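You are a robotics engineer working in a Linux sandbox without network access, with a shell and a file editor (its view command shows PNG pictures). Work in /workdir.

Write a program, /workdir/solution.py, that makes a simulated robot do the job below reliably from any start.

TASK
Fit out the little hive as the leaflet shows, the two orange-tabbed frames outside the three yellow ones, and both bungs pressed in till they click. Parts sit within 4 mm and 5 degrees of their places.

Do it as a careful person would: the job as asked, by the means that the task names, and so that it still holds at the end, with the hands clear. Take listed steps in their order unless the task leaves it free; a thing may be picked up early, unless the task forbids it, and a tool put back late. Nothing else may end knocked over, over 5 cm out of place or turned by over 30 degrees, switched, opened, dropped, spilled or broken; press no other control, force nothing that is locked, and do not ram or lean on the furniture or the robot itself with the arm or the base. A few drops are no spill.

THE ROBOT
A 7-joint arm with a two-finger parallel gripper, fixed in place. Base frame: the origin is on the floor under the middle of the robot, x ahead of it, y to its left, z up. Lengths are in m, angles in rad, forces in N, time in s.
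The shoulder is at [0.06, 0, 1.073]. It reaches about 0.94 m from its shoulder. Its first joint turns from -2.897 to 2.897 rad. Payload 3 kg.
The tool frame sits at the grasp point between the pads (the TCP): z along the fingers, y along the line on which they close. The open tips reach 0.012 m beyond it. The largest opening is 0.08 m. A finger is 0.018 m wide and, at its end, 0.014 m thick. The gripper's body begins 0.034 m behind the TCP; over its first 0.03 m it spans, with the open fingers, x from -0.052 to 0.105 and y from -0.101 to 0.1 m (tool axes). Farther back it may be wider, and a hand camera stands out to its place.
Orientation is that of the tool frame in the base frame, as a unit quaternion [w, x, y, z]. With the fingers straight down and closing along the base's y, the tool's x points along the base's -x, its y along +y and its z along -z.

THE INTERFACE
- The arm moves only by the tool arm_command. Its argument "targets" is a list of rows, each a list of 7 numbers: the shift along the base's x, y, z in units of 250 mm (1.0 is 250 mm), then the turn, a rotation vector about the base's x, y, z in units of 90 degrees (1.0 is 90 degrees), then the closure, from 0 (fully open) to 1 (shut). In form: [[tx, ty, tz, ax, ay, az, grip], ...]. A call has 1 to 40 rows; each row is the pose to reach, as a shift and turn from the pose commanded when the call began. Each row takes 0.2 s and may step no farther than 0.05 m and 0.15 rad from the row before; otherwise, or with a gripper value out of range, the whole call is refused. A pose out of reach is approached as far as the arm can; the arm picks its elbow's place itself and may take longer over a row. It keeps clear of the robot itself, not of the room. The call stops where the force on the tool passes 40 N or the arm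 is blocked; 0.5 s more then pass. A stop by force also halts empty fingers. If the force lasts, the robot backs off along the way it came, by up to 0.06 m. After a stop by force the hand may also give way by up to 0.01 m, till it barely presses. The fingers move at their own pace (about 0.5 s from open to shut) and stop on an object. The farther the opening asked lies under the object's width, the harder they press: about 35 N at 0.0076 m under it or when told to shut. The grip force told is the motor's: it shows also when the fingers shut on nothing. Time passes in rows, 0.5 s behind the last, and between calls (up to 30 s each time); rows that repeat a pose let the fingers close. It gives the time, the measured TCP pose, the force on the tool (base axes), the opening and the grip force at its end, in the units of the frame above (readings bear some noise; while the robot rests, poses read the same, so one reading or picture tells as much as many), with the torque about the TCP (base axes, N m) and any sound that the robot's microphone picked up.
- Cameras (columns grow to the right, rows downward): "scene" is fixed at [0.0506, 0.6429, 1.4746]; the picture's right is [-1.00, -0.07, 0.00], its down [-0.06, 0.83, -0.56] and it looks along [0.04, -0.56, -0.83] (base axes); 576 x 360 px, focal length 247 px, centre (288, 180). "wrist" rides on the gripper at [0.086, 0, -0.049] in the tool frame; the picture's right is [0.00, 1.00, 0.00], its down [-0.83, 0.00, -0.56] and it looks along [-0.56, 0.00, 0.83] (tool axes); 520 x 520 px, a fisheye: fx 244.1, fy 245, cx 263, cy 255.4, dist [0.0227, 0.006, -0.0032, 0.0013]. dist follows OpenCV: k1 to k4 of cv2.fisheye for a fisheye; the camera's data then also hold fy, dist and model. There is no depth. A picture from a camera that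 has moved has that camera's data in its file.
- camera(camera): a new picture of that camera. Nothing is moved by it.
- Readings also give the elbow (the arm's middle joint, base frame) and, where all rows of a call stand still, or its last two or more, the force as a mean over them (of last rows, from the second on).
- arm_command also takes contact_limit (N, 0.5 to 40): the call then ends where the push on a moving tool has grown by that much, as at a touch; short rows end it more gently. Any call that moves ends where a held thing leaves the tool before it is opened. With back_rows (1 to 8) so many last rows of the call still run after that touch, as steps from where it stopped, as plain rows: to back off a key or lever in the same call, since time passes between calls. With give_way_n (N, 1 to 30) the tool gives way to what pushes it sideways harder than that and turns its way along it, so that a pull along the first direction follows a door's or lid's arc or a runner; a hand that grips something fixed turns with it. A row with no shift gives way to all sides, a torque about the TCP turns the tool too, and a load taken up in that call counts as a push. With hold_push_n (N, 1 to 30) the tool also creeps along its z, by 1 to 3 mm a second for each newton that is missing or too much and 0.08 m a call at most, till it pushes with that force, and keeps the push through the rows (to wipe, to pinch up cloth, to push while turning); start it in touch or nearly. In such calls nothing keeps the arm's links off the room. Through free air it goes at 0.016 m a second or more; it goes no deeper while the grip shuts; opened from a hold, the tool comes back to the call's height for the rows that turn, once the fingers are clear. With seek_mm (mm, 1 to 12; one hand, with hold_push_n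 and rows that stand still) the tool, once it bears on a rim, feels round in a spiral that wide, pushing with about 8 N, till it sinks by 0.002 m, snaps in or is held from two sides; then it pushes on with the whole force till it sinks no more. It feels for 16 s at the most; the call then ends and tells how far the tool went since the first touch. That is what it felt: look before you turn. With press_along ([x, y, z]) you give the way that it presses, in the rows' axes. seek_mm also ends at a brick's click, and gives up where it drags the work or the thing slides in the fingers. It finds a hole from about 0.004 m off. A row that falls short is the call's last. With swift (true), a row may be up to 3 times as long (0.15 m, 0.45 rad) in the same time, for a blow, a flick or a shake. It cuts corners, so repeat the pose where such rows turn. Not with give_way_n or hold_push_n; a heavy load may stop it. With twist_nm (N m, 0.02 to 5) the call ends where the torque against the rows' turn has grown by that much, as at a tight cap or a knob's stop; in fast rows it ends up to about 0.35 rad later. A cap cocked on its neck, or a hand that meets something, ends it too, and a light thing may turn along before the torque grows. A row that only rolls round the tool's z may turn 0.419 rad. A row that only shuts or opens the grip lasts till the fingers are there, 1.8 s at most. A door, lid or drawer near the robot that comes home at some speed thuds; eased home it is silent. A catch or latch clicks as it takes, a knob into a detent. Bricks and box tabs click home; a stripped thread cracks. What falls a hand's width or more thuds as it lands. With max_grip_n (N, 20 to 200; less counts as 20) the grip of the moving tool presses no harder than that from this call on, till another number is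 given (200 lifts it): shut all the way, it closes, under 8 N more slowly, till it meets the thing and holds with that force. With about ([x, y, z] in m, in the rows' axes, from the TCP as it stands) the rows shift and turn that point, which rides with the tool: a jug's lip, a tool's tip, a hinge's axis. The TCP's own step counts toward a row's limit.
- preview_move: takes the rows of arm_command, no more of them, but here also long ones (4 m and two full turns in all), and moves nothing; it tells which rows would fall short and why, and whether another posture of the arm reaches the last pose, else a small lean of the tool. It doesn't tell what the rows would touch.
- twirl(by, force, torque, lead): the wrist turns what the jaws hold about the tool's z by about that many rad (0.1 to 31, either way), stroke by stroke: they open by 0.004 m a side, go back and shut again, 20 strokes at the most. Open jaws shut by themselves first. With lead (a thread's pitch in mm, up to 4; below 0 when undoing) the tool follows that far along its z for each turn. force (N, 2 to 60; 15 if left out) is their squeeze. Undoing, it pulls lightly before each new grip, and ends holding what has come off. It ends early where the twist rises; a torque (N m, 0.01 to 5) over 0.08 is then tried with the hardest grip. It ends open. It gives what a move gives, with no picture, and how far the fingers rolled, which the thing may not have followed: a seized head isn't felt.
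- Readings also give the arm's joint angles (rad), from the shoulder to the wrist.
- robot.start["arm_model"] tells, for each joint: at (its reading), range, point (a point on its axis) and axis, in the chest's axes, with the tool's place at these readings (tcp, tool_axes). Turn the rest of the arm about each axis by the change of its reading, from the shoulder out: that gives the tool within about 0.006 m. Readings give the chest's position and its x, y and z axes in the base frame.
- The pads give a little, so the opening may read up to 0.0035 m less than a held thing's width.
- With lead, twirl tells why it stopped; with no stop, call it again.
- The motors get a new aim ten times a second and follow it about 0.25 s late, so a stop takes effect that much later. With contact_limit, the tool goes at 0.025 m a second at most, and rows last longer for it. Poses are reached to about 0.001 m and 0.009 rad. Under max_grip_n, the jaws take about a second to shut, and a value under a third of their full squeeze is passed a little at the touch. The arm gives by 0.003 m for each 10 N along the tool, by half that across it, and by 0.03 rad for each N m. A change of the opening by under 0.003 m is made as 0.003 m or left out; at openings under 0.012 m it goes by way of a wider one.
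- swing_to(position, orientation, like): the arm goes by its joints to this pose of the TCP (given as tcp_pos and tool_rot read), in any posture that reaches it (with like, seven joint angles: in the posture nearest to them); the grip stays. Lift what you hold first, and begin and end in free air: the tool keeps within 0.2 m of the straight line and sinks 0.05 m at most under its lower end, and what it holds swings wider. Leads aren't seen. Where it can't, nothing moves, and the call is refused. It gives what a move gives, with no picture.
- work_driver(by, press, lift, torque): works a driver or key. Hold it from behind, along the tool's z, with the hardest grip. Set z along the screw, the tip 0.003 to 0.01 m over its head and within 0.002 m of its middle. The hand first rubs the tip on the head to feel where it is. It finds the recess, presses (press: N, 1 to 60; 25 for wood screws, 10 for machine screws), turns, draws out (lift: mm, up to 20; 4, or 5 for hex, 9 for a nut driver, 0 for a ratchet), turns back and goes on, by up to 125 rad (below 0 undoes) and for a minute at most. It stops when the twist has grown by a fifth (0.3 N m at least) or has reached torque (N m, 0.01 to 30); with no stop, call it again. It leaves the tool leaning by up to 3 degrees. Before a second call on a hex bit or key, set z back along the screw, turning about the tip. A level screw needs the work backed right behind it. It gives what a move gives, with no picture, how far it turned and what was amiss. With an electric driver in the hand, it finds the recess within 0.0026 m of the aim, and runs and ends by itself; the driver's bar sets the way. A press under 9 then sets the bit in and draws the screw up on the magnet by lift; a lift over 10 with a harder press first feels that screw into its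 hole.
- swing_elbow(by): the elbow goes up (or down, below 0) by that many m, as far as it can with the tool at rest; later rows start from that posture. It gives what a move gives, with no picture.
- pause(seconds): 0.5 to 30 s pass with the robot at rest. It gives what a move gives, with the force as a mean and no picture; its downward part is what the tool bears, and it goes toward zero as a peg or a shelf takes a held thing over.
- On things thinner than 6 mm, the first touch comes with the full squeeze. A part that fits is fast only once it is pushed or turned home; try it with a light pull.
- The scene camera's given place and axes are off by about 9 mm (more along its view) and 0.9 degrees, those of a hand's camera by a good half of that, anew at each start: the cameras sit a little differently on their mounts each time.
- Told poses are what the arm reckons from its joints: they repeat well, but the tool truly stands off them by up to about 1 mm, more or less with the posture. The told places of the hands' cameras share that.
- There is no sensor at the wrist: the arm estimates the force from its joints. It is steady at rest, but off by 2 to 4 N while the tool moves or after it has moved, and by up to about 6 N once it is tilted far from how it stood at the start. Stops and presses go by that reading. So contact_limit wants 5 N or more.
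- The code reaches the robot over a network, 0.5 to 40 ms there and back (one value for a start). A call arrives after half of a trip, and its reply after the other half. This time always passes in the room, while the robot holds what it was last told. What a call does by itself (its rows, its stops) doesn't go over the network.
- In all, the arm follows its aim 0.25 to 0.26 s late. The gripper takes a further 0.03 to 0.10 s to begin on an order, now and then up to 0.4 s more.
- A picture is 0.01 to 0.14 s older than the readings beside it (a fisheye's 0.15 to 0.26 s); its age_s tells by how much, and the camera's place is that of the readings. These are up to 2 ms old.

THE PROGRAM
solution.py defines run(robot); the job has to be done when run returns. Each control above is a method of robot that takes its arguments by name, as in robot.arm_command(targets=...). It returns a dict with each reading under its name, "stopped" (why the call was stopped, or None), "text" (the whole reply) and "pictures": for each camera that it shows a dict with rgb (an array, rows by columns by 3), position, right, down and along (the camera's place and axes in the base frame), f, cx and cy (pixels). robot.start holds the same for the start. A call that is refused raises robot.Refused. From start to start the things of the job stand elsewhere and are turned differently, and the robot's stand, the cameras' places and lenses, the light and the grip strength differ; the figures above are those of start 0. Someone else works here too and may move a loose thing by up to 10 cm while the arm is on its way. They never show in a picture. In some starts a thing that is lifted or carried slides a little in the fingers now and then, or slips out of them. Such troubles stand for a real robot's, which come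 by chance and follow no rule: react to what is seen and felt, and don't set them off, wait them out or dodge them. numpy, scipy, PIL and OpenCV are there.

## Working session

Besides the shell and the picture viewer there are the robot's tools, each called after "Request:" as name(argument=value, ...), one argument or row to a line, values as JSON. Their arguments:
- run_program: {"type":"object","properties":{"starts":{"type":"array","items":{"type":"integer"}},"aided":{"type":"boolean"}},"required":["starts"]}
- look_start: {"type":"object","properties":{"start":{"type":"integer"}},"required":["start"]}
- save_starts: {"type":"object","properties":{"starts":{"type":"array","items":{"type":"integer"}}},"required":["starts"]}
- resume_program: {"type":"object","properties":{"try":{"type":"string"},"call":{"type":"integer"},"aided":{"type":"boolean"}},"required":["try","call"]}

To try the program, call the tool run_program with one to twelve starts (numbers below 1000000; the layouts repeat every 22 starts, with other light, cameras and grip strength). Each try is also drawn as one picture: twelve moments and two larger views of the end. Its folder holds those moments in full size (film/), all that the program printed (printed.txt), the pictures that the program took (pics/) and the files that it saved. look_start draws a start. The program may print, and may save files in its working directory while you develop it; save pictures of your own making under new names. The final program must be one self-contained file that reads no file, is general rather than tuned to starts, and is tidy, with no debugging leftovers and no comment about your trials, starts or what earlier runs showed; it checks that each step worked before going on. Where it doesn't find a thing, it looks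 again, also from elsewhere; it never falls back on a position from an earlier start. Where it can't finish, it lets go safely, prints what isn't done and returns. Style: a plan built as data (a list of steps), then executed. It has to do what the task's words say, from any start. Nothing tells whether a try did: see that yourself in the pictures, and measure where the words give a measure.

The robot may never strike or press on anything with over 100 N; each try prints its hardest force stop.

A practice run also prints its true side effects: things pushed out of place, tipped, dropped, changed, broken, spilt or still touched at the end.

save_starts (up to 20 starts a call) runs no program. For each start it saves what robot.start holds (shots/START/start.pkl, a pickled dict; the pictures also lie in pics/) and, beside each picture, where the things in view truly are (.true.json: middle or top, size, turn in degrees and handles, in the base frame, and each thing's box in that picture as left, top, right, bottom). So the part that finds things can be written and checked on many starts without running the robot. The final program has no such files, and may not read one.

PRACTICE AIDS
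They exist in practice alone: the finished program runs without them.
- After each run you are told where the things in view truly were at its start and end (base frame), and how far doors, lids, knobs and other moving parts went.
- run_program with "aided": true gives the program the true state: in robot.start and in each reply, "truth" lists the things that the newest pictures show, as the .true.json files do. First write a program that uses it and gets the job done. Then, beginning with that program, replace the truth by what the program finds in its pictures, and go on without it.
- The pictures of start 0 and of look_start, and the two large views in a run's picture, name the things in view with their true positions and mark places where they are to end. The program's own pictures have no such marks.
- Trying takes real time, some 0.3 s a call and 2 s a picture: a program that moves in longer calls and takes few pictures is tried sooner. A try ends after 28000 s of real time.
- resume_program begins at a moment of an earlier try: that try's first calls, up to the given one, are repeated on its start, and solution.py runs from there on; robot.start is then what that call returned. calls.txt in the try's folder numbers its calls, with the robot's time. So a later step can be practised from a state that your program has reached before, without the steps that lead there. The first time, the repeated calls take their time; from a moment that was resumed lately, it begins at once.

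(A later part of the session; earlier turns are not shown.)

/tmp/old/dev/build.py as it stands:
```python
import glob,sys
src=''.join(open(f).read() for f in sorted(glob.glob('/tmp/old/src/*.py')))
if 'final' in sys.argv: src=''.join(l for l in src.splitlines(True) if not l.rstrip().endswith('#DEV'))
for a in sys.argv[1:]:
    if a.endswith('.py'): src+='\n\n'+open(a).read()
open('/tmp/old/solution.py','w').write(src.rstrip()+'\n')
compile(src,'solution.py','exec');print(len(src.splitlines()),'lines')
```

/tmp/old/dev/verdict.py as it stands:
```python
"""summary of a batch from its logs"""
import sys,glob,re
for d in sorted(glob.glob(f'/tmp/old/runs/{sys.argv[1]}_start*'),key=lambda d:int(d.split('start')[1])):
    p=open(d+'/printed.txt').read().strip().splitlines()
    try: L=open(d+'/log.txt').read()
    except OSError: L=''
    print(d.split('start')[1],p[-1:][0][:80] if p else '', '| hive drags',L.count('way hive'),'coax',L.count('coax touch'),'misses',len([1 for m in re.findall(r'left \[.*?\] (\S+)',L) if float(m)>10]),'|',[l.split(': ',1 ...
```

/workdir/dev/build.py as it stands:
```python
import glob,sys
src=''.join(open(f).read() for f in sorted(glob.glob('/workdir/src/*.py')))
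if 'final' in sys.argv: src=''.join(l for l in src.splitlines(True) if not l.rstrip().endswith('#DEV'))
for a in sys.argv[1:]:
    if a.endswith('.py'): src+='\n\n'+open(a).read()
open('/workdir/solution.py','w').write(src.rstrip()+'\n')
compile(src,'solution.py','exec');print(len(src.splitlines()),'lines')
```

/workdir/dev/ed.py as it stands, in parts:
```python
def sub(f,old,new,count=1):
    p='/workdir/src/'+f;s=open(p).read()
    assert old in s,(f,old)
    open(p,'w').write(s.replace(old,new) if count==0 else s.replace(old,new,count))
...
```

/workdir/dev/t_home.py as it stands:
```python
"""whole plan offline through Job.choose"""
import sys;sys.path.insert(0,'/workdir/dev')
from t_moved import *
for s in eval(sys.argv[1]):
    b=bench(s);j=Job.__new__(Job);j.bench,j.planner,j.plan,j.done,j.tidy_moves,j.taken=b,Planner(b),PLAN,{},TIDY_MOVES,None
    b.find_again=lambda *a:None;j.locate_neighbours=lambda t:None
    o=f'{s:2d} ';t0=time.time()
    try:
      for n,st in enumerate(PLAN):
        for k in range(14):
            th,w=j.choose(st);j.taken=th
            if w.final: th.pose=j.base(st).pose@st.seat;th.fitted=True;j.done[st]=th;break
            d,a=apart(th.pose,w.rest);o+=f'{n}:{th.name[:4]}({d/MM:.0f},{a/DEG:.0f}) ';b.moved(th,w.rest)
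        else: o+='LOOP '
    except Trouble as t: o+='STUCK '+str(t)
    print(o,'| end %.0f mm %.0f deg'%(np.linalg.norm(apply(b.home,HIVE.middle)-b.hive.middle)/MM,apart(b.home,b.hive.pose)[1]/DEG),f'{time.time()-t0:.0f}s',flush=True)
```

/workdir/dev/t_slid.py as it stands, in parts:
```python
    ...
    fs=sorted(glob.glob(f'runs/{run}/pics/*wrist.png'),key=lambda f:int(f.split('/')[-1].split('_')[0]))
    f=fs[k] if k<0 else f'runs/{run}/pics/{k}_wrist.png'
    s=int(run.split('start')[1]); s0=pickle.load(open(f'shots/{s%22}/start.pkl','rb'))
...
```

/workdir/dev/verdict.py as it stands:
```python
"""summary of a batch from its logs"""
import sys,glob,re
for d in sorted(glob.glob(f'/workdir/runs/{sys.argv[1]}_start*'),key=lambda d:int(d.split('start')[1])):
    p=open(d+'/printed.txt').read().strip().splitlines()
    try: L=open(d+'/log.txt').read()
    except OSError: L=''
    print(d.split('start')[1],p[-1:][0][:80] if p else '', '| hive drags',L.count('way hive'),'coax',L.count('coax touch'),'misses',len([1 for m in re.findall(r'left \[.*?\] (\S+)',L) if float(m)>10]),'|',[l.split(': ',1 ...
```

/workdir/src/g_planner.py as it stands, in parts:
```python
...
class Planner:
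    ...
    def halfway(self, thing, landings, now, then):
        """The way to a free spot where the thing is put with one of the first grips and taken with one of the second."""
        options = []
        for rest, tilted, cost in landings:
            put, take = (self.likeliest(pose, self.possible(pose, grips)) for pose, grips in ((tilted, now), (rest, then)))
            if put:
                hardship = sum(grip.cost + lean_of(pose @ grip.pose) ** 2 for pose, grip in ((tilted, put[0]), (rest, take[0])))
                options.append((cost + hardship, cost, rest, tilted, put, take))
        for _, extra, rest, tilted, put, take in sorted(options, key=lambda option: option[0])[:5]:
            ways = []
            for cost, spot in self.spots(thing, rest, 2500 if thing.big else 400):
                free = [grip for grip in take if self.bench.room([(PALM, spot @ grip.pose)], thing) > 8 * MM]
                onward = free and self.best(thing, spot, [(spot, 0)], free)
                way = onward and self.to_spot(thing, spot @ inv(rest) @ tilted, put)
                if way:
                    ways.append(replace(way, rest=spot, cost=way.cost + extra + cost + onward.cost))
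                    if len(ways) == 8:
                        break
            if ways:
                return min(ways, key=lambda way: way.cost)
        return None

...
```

View /workdir/dev/m.png

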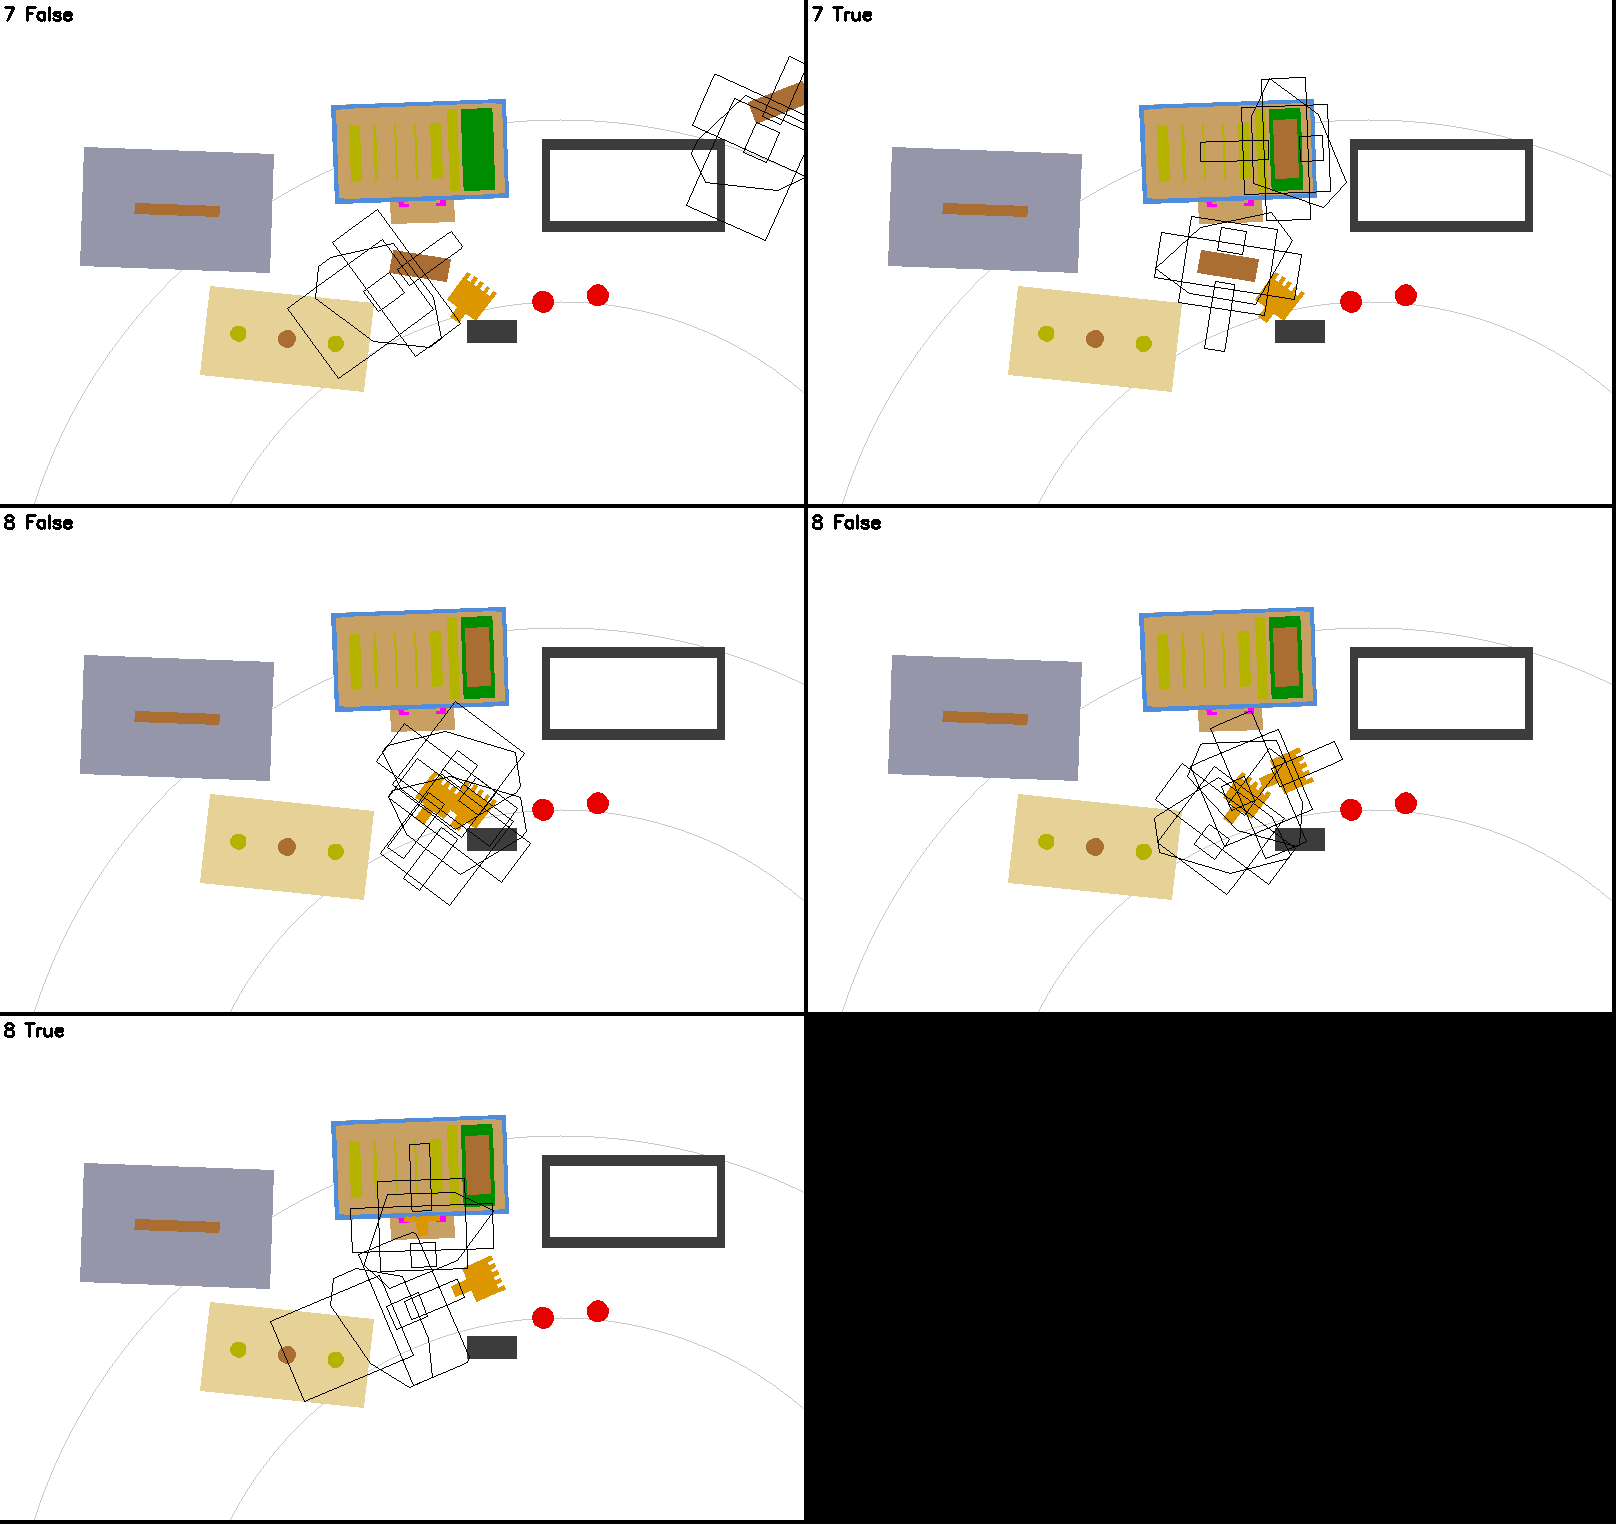

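```bash
cd /workdir && export OMP_NUM_THREADS=1 OPENBLAS_NUM_THREADS=1 && cat > /tmp/e.py <<'E'
import sys; sys.path.insert(0,'/workdir/dev')
from ed import *
sub('g_planner.py','2500 if thing.big else 400','2500 if thing.big else 1000')
E
python3 /tmp/e.py
(timeout 400 python3 dev/t_home.py '[8,0,2,3,4,5,6,7,9,10]' > /tmp/h_a.txt 2>&1 & timeout 400 python3 dev/t_home.py 'range(11,22)' > /tmp/h_b.txt 2>&1; wait); cat /tmp/h_a.txt /tmp/h_b.txt
```

```text
 8 7:floa(565,30) 8:gate(99,29)  | end 0 mm 0 deg 15s
 0 8:gate(282,66) 12:roof(120,0)  | end 0 mm 0 deg 14s
 2 8:gate(124,94) 12:roof(70,0)  | end 0 mm 0 deg 10s
 3 8:gate(311,41)  | end 0 mm 0 deg 9s
 4 8:gate(64,122) 12:roof(58,0)  | end 0 mm 0 deg 12s
 5 8:gate(262,0) 12:roof(101,15)  | end 0 mm 0 deg 13s
 6 8:gate(132,94)  | end 0 mm 0 deg 11s
 7  | end 0 mm 0 deg 6s
 9 8:gate(56,66) 12:roof(114,15)  | end 0 mm 0 deg 16s
10 8:gate(141,122) 12:roof(61,0)  | end 0 mm 0 deg 11s
11 6:hive(53,15) 8:hive(20,0) 8:gate(57,94) 12:roof(120,0)  | end 39 mm 15 deg 32s
12 8:hive(39,0) 12:roof(104,0)  | end 39 mm 0 deg 12s
13 8:gate(175,41)  | end 0 mm 0 deg 18s
14 8:gate(140,94) 12:roof(131,0)  | end 0 mm 0 deg 11s
15 8:gate(107,66)  | end 0 mm 0 deg 10s
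16 8:gate(139,151) 12:roof(74,0)  | end 0 mm 0 deg 11s
17 8:gate(238,60) 12:roof(117,0)  | end 0 mm 0 deg 11s
18 8:gate(161,66) 12:roof(84,0)  | end 0 mm 0 deg 12s
19 8:gate(30,94)  | end 0 mm 0 deg 13s
20 8:gate(117,41) 12:roof(80,0)  | end 0 mm 0 deg 11s
21 8:gate(219,30)  | end 0 mm 0 deg 8s
```

```bash
cd /workdir && export OMP_NUM_THREADS=1 OPENBLAS_NUM_THREADS=1 && python3 dev/build.py && rm -rf /tmp/src_044 && cp -r src /tmp/src_044 && (nohup timeout 2000 python3 dev/t_spots.py '[4,5,6,7,8,9,10,14,15,16,17,18,19,20,21]' > /tmp/sp_c.txt 2>&1 &)
```

```text
2304 lines
```

Request:
run_program(
  starts=[111,112,113,114,115,116,117,118,119,120,121,122],
  aided=false,
)

```text
start 111: the program ran to its end; ended at 1120 s after 566 calls; force stops 0; side effects: none; picture: runs/044_start111/film.png
truly, at the start (base frame, m): hive box middle [0.711, 0.224, 0.805], turned -88.0 degrees; full comb frame middle [0.705, -0.124, 0.797], turned -90.0 degrees; wax sheet frame middle [0.705, -0.01, 0.797], turned -90.0 degrees; wax sheet frame middle [0.705, -0.086, 0.797], turned -90.0 degrees; wax sheet frame middle [0.705, -0.2, 0.797], turned -90.0 degrees; full comb frame middle [0.705, -0.162, 0.797], turned -90.0 degrees; queen excluder grid middle [0.705, -0.048, 0.794], turned -90.0 degrees; green feeder middle [0.525, -0.04, 0.766], turned -90.0 degrees; cork float middle [0.582, -0.214, 0.763], turned 106.0 degrees; entrance gate middle [0.557, 0.034, 0.752], turned -26.0 degrees; crown board middle [0.516, 0.54, 0.754], turned -82.0 degrees; hive roof middle [0.703, 0.519, 0.777], turned -87.0 degrees; red bung middle [0.478, 0.221, 0.751], turned 95.0 degrees; red bung middle [0.675, 0.042, 0.751], turned -69.0 degrees
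truly, at the end (base frame, m): hive box middle [0.71, 0.221, 0.805], turned -94.0 degrees; entrance gate middle [0.643, 0.226, 0.787], turned -94.0 degrees; hive roof middle [0.727, 0.22, 0.896], turned -94.0 degrees; hive leaflet middle [0.949, 0.498, 0.873], turned -92.0 degrees
gate in front of the entrance: the fingers missed the gate
crown board on the hive: the crown board does not go in
The hive is fitted out.

start 112: the program ran to its end; ended at 731 s after 371 calls; force stops 0; side effects: none; picture: runs/044_start112/film.png
truly, at the start (base frame, m): hive box middle [0.78, 0.138, 0.805], turned 30.0 degrees; full comb frame middle [0.805, -0.174, 0.797], turned -90.0 degrees; wax sheet frame middle [0.805, -0.06, 0.797], turned -90.0 degrees; wax sheet frame middle [0.805, -0.136, 0.797], turned -90.0 degrees; wax sheet frame middle [0.805, -0.25, 0.797], turned -90.0 degrees; full comb frame middle [0.805, -0.212, 0.797], turned -90.0 degrees; queen excluder grid middle [0.805, -0.098, 0.794], turned -90.0 degrees; green feeder middle [0.635, -0.081, 0.766], turned 153.0 degrees; cork float middle [0.679, -0.246, 0.763], turned 30.0 degrees; entrance gate middle [0.573, 0.249, 0.752], turned 166.0 degrees; crown board middle [0.599, 0.505, 0.754], turned -89.0 degrees; hive roof middle [0.806, 0.483, 0.777], turned -102.0 degrees; red bung middle [0.541, -0.023, 0.751], turned 3.0 degrees; red bung middle [0.579, -0.192, 0.751], turned -128.0 degrees
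truly, at the end (base frame, m): hive box middle [0.781, 0.139, 0.805], turned 30.0 degrees; hive roof middle [0.774, 0.153, 0.896], turned -150.0 degrees; hive leaflet middle [1.075, 0.326, 0.873], turned -82.0 degrees
The hive is fitted out.

start 113: the program ran to its end; ended at 828 s after 408 calls; force stops 0; side effects: none; picture: runs/044_start113/film.png
truly, at the start (base frame, m): hive box middle [0.751, 0.115, 0.805], turned 8.0 degrees; full comb frame middle [0.755, -0.174, 0.797], turned -90.0 degrees; wax sheet frame middle [0.755, -0.06, 0.797], turned -90.0 degrees; wax sheet frame middle [0.755, -0.136, 0.797], turned -90.0 degrees; wax sheet frame middle [0.755, -0.25, 0.797], turned -90.0 degrees; full comb frame middle [0.755, -0.212, 0.797], turned -90.0 degrees; queen excluder grid middle [0.755, -0.098, 0.794], turned -90.0 degrees; green feeder middle [0.63, -0.141, 0.766], turned 35.0 degrees; cork float middle [0.535, -0.27, 0.763], turned -157.0 degrees; entrance gate middle [0.539, 0.174, 0.752], turned -11.0 degrees; crown board middle [0.555, 0.471, 0.754], turned 77.0 degrees; hive roof middle [0.746, 0.448, 0.777], turned -91.0 degrees; red bung middle [0.482, 0.064, 0.751], turned -96.0 degrees; red bung middle [0.532, -0.025, 0.751], turned -148.0 degrees
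truly, at the end (base frame, m): hive box middle [0.753, 0.116, 0.805], turned 8.0 degrees; entrance gate middle [0.763, 0.049, 0.787], turned 8.0 degrees; hive roof middle [0.752, 0.132, 0.896], turned -172.0 degrees; hive leaflet middle [0.977, 0.456, 0.873], turned -94.0 degrees
gate in front of the entrance: stopped in row 6: the held thing left the tool; the commanded pose is now the measured one
The hive is fitted out.

start 114: the program ran to its end; ended at 786 s after 371 calls; force stops 0; side effects: none; picture: runs/044_start114/film.png
truly, at the start (base frame, m): hive box middle [0.686, 0.118, 0.805], turned 177.0 degrees; full comb frame middle [0.705, -0.124, 0.797], turned -90.0 degrees; wax sheet frame middle [0.705, -0.01, 0.797], turned -90.0 degrees; wax sheet frame middle [0.705, -0.086, 0.797], turned -90.0 degrees; wax sheet frame middle [0.705, -0.2, 0.797], turned -90.0 degrees; full comb frame middle [0.705, -0.162, 0.797], turned -90.0 degrees; queen excluder grid middle [0.705, -0.048, 0.794], turned -90.0 degrees; green feeder middle [0.553, -0.052, 0.766], turned 117.0 degrees; cork float middle [0.549, -0.153, 0.763], turned 121.0 degrees; entrance gate middle [0.502, 0.275, 0.752], turned 12.0 degrees; crown board middle [0.512, 0.481, 0.754], turned -94.0 degrees; hive roof middle [0.713, 0.544, 0.777], turned -76.0 degrees; red bung middle [0.656, 0.273, 0.751], turned 111.0 degrees; red bung middle [0.595, 0.285, 0.751], turned 163.0 degrees
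truly, at the end (base frame, m): hive box middle [0.684, 0.118, 0.805], turned 177.0 degrees; entrance gate middle [0.687, 0.185, 0.787], turned 177.0 degrees; hive roof middle [0.682, 0.101, 0.896], turned 177.0 degrees; hive leaflet middle [0.978, 0.372, 0.873], turned -97.0 degrees
The hive is fitted out.

start 115: the program ran to its end; ended at 834 s after 419 calls; force stops 0; side effects: none; picture: runs/044_start115/film.png
truly, at the start (base frame, m): hive box middle [0.673, 0.307, 0.805], turned -90.0 degrees; full comb frame middle [0.705, -0.024, 0.797], turned -90.0 degrees; wax sheet frame middle [0.705, 0.09, 0.797], turned -90.0 degrees; wax sheet frame middle [0.705, 0.014, 0.797], turned -90.0 degrees; wax sheet frame middle [0.705, -0.1, 0.797], turned -90.0 degrees; full comb frame middle [0.705, -0.062, 0.797], turned -90.0 degrees; queen excluder grid middle [0.705, 0.052, 0.794], turned -90.0 degrees; green feeder middle [0.572, -0.105, 0.766], turned -164.0 degrees; cork float middle [0.592, 0.117, 0.763], turned -144.0 degrees; entrance gate middle [0.517, 0.139, 0.749], turned -112.0 degrees; crown board middle [0.51, 0.597, 0.754], turned 83.0 degrees; hive roof middle [0.719, 0.619, 0.777], turned -97.0 degrees; red bung middle [0.471, 0.025, 0.751], turned -23.0 degrees; red bung middle [0.448, 0.298, 0.751], turned 22.0 degrees
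truly, at the end (base frame, m): hive box middle [0.674, 0.306, 0.805], turned -90.0 degrees; entrance gate middle [0.606, 0.307, 0.787], turned -90.0 degrees; hive roof middle [0.689, 0.307, 0.896], turned -90.0 degrees; hive leaflet middle [0.985, 0.457, 0.873], turned -95.0 degrees
crown board on the hive: the fingers missed the crown board
The hive is fitted out.

start 116: the program ran to its end; ended at 712 s after 347 calls; force stops 0; side effects: none; picture: runs/044_start116/film.png
truly, at the start (base frame, m): hive box middle [0.695, 0.145, 0.805], turned -164.0 degrees; full comb frame middle [0.705, -0.124, 0.797], turned -90.0 degrees; wax sheet frame middle [0.705, -0.01, 0.797], turned -90.0 degrees; wax sheet frame middle [0.705, -0.086, 0.797], turned -90.0 degrees; wax sheet frame middle [0.705, -0.2, 0.797], turned -90.0 degrees; full comb frame middle [0.705, -0.162, 0.797], turned -90.0 degrees; queen excluder grid middle [0.705, -0.048, 0.794], turned -90.0 degrees; green feeder middle [0.533, -0.055, 0.766], turned -174.0 degrees; cork float middle [0.58, -0.19, 0.763], turned -42.0 degrees; entrance gate middle [0.441, 0.146, 0.752], turned -11.0 degrees; crown board middle [0.505, 0.589, 0.754], turned 89.0 degrees; hive roof middle [0.713, 0.496, 0.777], turned 74.0 degrees; red bung middle [0.49, 0.394, 0.751], turned -1.0 degrees; red bung middle [0.515, 0.342, 0.751], turned 4.0 degrees
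truly, at the end (base frame, m): hive box middle [0.694, 0.144, 0.805], turned -164.0 degrees; hive roof middle [0.696, 0.128, 0.896], turned -164.0 degrees
The hive is fitted out.

start 117: the program ran to its end; ended at 683 s after 362 calls; force stops 0; side effects: none; picture: runs/044_start117/film.png
truly, at the start (base frame, m): hive box middle [0.731, 0.205, 0.805], turned -83.0 degrees; full comb frame middle [0.705, -0.074, 0.797], turned -90.0 degrees; wax sheet frame middle [0.705, 0.04, 0.797], turned -90.0 degrees; wax sheet frame middle [0.705, -0.036, 0.797], turned -90.0 degrees; wax sheet frame middle [0.705, -0.15, 0.797], turned -90.0 degrees; full comb frame middle [0.705, -0.112, 0.797], turned -90.0 degrees; queen excluder grid middle [0.705, 0.002, 0.794], turned -90.0 degrees; green feeder middle [0.524, 0.063, 0.766], turned -88.0 degrees; cork float middle [0.537, -0.067, 0.763], turned 24.0 degrees; entrance gate middle [0.488, 0.15, 0.768], turned 84.0 degrees; crown board middle [0.548, 0.485, 0.754], turned -90.0 degrees; hive roof middle [0.745, 0.504, 0.777], turned -98.0 degrees; red bung middle [0.463, 0.304, 0.751], turned 44.0 degrees; red bung middle [0.453, -0.029, 0.751], turned -132.0 degrees
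truly, at the end (base frame, m): hive box middle [0.732, 0.205, 0.805], turned -83.0 degrees; entrance gate middle [0.664, 0.197, 0.787], turned -83.0 degrees; hive roof middle [0.748, 0.206, 0.896], turned -83.0 degrees; hive leaflet middle [0.98, 0.46, 0.873], turned -95.0 degrees
No swing: it found no way there; nothing moved
The hive is fitted out.

start 118: the program ran to its end; ended at 793 s after 394 calls; force stops 0; side effects: none; picture: runs/044_start118/film.png
truly, at the start (base frame, m): hive box middle [0.788, 0.199, 0.805], turned -88.0 degrees; full comb frame middle [0.755, -0.124, 0.797], turned -90.0 degrees; wax sheet frame middle [0.755, -0.01, 0.797], turned -90.0 degrees; wax sheet frame middle [0.755, -0.086, 0.797], turned -90.0 degrees; wax sheet frame middle [0.755, -0.2, 0.797], turned -90.0 degrees; full comb frame middle [0.755, -0.162, 0.797], turned -90.0 degrees; queen excluder grid middle [0.755, -0.048, 0.794], turned -90.0 degrees; green feeder middle [0.644, -0.185, 0.766], turned -177.0 degrees; cork float middle [0.874, -0.314, 0.763], turned 21.0 degrees; entrance gate middle [0.59, 0.131, 0.752], turned -127.0 degrees; crown board middle [0.536, 0.39, 0.754], turned 83.0 degrees; hive roof middle [0.721, 0.547, 0.777], turned -92.0 degrees; red bung middle [0.589, 0.024, 0.751], turned -83.0 degrees; red bung middle [0.598, -0.054, 0.751], turned -111.0 degrees
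truly, at the end (base frame, m): hive box middle [0.788, 0.198, 0.805], turned -88.0 degrees; entrance gate middle [0.72, 0.195, 0.787], turned -89.0 degrees; hive roof middle [0.803, 0.198, 0.896], turned -88.0 degrees; hive leaflet middle [1.017, 0.333, 0.873], turned -90.0 degrees
float in the feeder: the fingers missed the float
The hive is fitted out.

start 119: the program ran to its end; ended at 905 s after 438 calls; force stops 0; side effects: none; picture: runs/044_start119/film.png
truly, at the start (base frame, m): hive box middle [0.716, 0.305, 0.805], turned 80.0 degrees; full comb frame middle [0.705, -0.024, 0.797], turned -90.0 degrees; wax sheet frame middle [0.705, 0.09, 0.797], turned -90.0 degrees; wax sheet frame middle [0.705, 0.014, 0.797], turned -90.0 degrees; wax sheet frame middle [0.705, -0.1, 0.797], turned -90.0 degrees; full comb frame middle [0.705, -0.062, 0.797], turned -90.0 degrees; queen excluder grid middle [0.705, 0.052, 0.794], turned -90.0 degrees; green feeder middle [0.528, 0.02, 0.766], turned -93.0 degrees; cork float middle [0.561, -0.092, 0.763], turned -165.0 degrees; entrance gate middle [0.51, 0.361, 0.752], turned -47.0 degrees; crown board middle [0.503, 0.571, 0.754], turned -86.0 degrees; hive roof middle [0.708, 0.617, 0.777], turned -78.0 degrees; red bung middle [0.565, 0.191, 0.751], turned -31.0 degrees; red bung middle [0.51, 0.118, 0.751], turned -80.0 degrees
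truly, at the end (base frame, m): hive box middle [0.716, 0.305, 0.805], turned 80.0 degrees; hive roof middle [0.701, 0.309, 0.896], turned -100.0 degrees; hive leaflet middle [0.957, 0.58, 0.873], turned -84.0 degrees
The hive is fitted out.

start 120: the program ran to its end; ended at 697 s after 332 calls; force stops 0; side effects: hive gate on the floor; picture: runs/044_start120/film.png
truly, at the start (base frame, m): hive box middle [0.687, 0.232, 0.805], turned -127.0 degrees; full comb frame middle [0.705, -0.074, 0.797], turned -90.0 degrees; wax sheet frame middle [0.705, 0.04, 0.797], turned -90.0 degrees; wax sheet frame middle [0.705, -0.036, 0.797], turned -90.0 degrees; wax sheet frame middle [0.705, -0.15, 0.797], turned -90.0 degrees; full comb frame middle [0.705, -0.112, 0.797], turned -90.0 degrees; queen excluder grid middle [0.705, 0.002, 0.794], turned -90.0 degrees; green feeder middle [0.513, 0.032, 0.766], turned 103.0 degrees; cork float middle [0.569, -0.07, 0.763], turned 33.0 degrees; entrance gate middle [0.432, 0.153, 0.752], turned 123.0 degrees; crown board middle [0.499, 0.544, 0.754], turned -89.0 degrees; hive roof middle [0.713, 0.55, 0.777], turned -81.0 degrees; red bung middle [0.503, 0.383, 0.751], turned -56.0 degrees; red bung middle [0.501, 0.315, 0.751], turned -105.0 degrees
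truly, at the end (base frame, m): hive box middle [0.687, 0.231, 0.805], turned -127.0 degrees; full comb frame middle [0.685, 0.203, 0.813], turned -127.0 degrees; wax sheet frame middle [0.704, 0.226, 0.813], turned 53.0 degrees; wax sheet frame middle [0.721, 0.249, 0.813], turned 53.0 degrees; wax sheet frame middle [0.739, 0.272, 0.813], turned 53.0 degrees; full comb frame middle [0.756, 0.296, 0.813], turned 53.0 degrees; queen excluder grid middle [0.671, 0.183, 0.81], turned 53.0 degrees; green feeder middle [0.649, 0.155, 0.834], turned -127.0 degrees; cork float middle [0.649, 0.154, 0.835], turned 53.0 degrees; entrance gate middle [0.467, 0.366, 0.012], turned -173.0 degrees; crown board middle [0.499, 0.544, 0.754], turned -89.0 degrees; hive roof middle [0.713, 0.55, 0.777], turned -81.0 degrees; red bung middle [0.501, 0.315, 0.751], turned -105.0 degrees; hive leaflet middle [0.985, 0.411, 0.873], turned -85.0 degrees
orange frame in slot 5: stopped in row 6: the held thing left the tool; the commanded pose is now the measured one
grid beside the frames: stopped in row 4: the held thing left the tool; the commanded pose is now the measured one
gate in front of the entrance: stopped in row 6: the held thing left the tool; the commanded pose is now the measured one
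No swing: it found no way there; nothing moved
Stopped: the gate is not to be seen.
Not done: gate in front of the entrance; crown board on the hive; first bung pressed in; second bung pressed in; roof on top.

start 121: the program ran to its end; ended at 839 s after 417 calls; force stops 0; side effects: none; picture: runs/044_start121/film.png
truly, at the start (base frame, m): hive box middle [0.812, 0.218, 0.805], turned 8.0 degrees; full comb frame middle [0.805, -0.024, 0.797], turned -90.0 degrees; wax sheet frame middle [0.805, 0.09, 0.797], turned -90.0 degrees; wax sheet frame middle [0.805, 0.014, 0.797], turned -90.0 degrees; wax sheet frame middle [0.805, -0.1, 0.797], turned -90.0 degrees; full comb frame middle [0.805, -0.062, 0.797], turned -90.0 degrees; queen excluder grid middle [0.805, 0.052, 0.794], turned -90.0 degrees; green feeder middle [0.863, -0.197, 0.766], turned 116.0 degrees; cork float middle [0.609, -0.144, 0.763], turned 152.0 degrees; entrance gate middle [0.631, 0.057, 0.752], turned -140.0 degrees; crown board middle [0.602, 0.635, 0.754], turned -90.0 degrees; hive roof middle [0.777, 0.544, 0.777], turned -90.0 degrees; red bung middle [0.616, 0.325, 0.751], turned 52.0 degrees; red bung middle [0.586, 0.256, 0.751], turned -143.0 degrees
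truly, at the end (base frame, m): hive box middle [0.778, 0.241, 0.805], turned -6.0 degrees; entrance gate middle [0.77, 0.173, 0.787], turned -6.0 degrees; hive roof middle [0.781, 0.256, 0.896], turned 173.0 degrees; hive leaflet middle [1.0, 0.577, 0.873], turned -91.0 degrees
The hive is fitted out.

start 122: the program ran to its end; ended at 801 s after 419 calls; force stops 0; side effects: none; picture: runs/044_start122/film.png
truly, at the start (base frame, m): hive box middle [0.779, 0.223, 0.805], turned 94.0 degrees; full comb frame middle [0.755, -0.074, 0.797], turned -90.0 degrees; wax sheet frame middle [0.755, 0.04, 0.797], turned -90.0 degrees; wax sheet frame middle [0.755, -0.036, 0.797], turned -90.0 degrees; wax sheet frame middle [0.755, -0.15, 0.797], turned -90.0 degrees; full comb frame middle [0.755, -0.112, 0.797], turned -90.0 degrees; queen excluder grid middle [0.755, 0.002, 0.794], turned -90.0 degrees; green feeder middle [0.609, 0.084, 0.766], turned 21.0 degrees; cork float middle [0.586, -0.056, 0.763], turned 67.0 degrees; entrance gate middle [0.492, 0.143, 0.749], turned -2.0 degrees; crown board middle [0.574, 0.568, 0.754], turned 86.0 degrees; hive roof middle [0.764, 0.51, 0.777], turned -96.0 degrees; red bung middle [0.579, 0.207, 0.751], turned -78.0 degrees; red bung middle [0.58, 0.267, 0.751], turned 165.0 degrees
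truly, at the end (base frame, m): hive box middle [0.741, 0.22, 0.805], turned 93.0 degrees; hive roof middle [0.725, 0.22, 0.896], turned -87.0 degrees; hive leaflet middle [1.011, 0.438, 0.873], turned -82.0 degrees
roof on top: the roof is no longer where it was
roof on top: the roof is no longer where it was
The hive is fitted out.
```

```bash
cd /workdir; python3 dev/verdict.py 044; grep -n -A14 "== gate" runs/044_start120/log.txt | cut -c1-200; cat /tmp/sp_c.txt; ls runs/044_start120/pics/*wrist.png | awk '{print NR-1, $0}' | sed 's/runs.*pics.//; s/_wrist.png//' | tr '\n' ' '
```

```text
111 The hive is fitted out. | hive drags 2 coax 0 misses 0 | ['the fingers missed the gate', 'the crown board does not go in']
112 The hive is fitted out. | hive drags 0 coax 0 misses 0 | []
113 The hive is fitted out. | hive drags 0 coax 0 misses 1 | ['stopped in row 6: the held thing left th']
114 The hive is fitted out. | hive drags 0 coax 0 misses 0 | []
115 The hive is fitted out. | hive drags 0 coax 0 misses 1 | ['the fingers missed the crown board']
116 The hive is fitted out. | hive drags 0 coax 0 misses 0 | []
117 The hive is fitted out. | hive drags 0 coax 0 misses 0 | ['it found no way there; nothing moved']
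118 The hive is fitted out. | hive drags 0 coax 0 misses 0 | ['the fingers missed the float']
119 The hive is fitted out. | hive drags 0 coax 0 misses 8 | []
120 Not done: gate in front of the entrance; crown board on the hive; first bung pre | hive drags 0 coax 0 misses 1 | ['stopped in row 6: the held thing left th', 'stopped in row 4: the held thing left th', 'stopped in row 6: the held thing left th', 'it found no way there; nothing moved', 'the gate is not to be seen.']
121 The hive is fitted out. | hive drags 2 coax 0 misses 2 | []
122 The hive is fitted out. | hive drags 1 coax 0 misses 0 | ['the roof is no longer where it was', 'the roof is no longer where it was']
108:== gate in front of the entrance 500.1
109-  way gate False False 15.0 14.0 51.0 67.0 [569.23, 39.22, 743.13] 61.0 True
110-   confirm gate 0.78 0.89 [-0.5, 0.0, 0.2, 0.0, -0.3, 0.0]
111-   grip 50.3 45.1 [0.1, 0.1, 0.2, 0.0, 0.4, 0.1]
112-   stop: stopped in row 6: the held thing left the tool; the commanded pose is now the measured one ['heard: thud'] [0.5, -0.5, -0.9] [-0.04, -0.04, -0.06]
113-  TROUBLE stopped in row 6: the held thing left the tool; the commanded pose is now the measured one
114-   search gate [57.4, 57.4, 56.55, 51.12, 49.8, 49.06, 46.57, 42.22] [[264.0, -24.0, 754.0]]
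115-   seen gate 0.52 0.22 [261.84, -24.62, 752.49] 52.03
116-   search gate [124.55, 115.83, 113.39, 112.34, 112.32, 110.55, 104.94, 102.89] [[302.0, -17.0, 777.0]]
117-   seen gate 0.37 0.16 [302.02, -17.03, 776.93] 66.47
118-   search gate [52.06, 49.18, 44.35, 43.91, 42.7, 38.11, 36.69, 31.22] [[897.0, 361.0, 763.0]]
119-   seen gate 0.44 0.08 [901.19, 361.25, 759.89] 116.05
120-   search gate [51.22, 49.63, 49.48, 49.11, 48.85, 46.21, 33.28, 32.87] [[911.0, 243.0, 771.0]]
121-   seen gate 0.41 0.03 [911.09, 242.38, 771.4] 87.41
 4 feed1[144@0coax,166@9,146@49] floa1[226@45] gate[106@14] gate2[206@0] bung3[126@36,126@12] bung1[146@2] bung3[146@2,146@46,126@22] 
 5 feed1[166@55] floa1[126@60] gate[126@1] gate2[126@0] bung3[146@35,106@32] bung1[] bung3[126@46,106@32] 
 6 feed1[166@35] floa1[106@24,106@60] gate[106@14] gate2[126@0] bung3[126@35,126@22] bung1[] bung3[106@46,106@32] 
 7 feed1[146@54] floa1[126@45] gate[] gate2[166@0] bung3[126@36,126@32] bung1[] bung3[106@32,106@32] 
 8 feed1[176@32] floa1[394@20coax,370@20coax,351@40coax,309@20coax,156@10,196@45,LOOP] gate[56@14] gate2[156@5] bung3[96@5,96@46,96@12] bung1[] bung3[96@0,96@36,96@12] 
 9 feed1[146@33] floa1[135@20coax,126@15,106@45] gate[126@1] gate2[106@5,146@52] bung3[126@11,126@2,126@35,126@12] bung1[146@8] bung3[126@46,126@22] 
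10 feed1[126@30] floa1[126@9,106@45] gate[66@14] gate2[] bung3[106@32,106@12] bung1[] bung3[106@46,106@12] 
14 feed1[146@49] floa1[126@60] gate[126@1] gate2[] bung3[126@5,106@35,86@32] bung1[106@30] bung3[126@50,106@32] 
15 feed1[106@55] floa1[126@45] gate[106@14] gate2[126@0] bung3[126@17,106@36,126@12] bung1[106@8] bung3[STUCK] 
16 feed1[146@49] floa1[146@45] gate[106@14] gate2[106@0] bung3[106@46,106@12] bung1[106@2] bung3[106@0,106@32,106@12] 
17 feed1[116@32] floa1[116@60] gate[116@1] gate2[116@0] bung3[116@35,116@12] bung1[] bung3[116@35,116@12] 
0 000 1 003 2 007 3 011 4 014 5 018 6 021 7 024 8 027 9 030 10 034 11 043 12 053 13 058 14 070 15 074 16 079 17 083 18 086 19 088 20 090 21 098 22 109 23 114 24 122 25 130 26 140 27 144 28 153 29 163 30 167 31 175 32 185 33 189 34 199 35 203 36 207 37 212 38 214 39 216 40 221 41 229 42 238 43 243 44 250 45 259 46 263 47 271 48 277 49 286 50 290 51 299 52 302 53 305 54 308 55 309 56 310 57 314 58 315 59 319 60 322 61 325 62 328 63 331 64 334 65 337 66 339 67 342 68 343 69 345 70 348 71 352 72 355 73 358 74 361 75 364 76 368 77 370 
```

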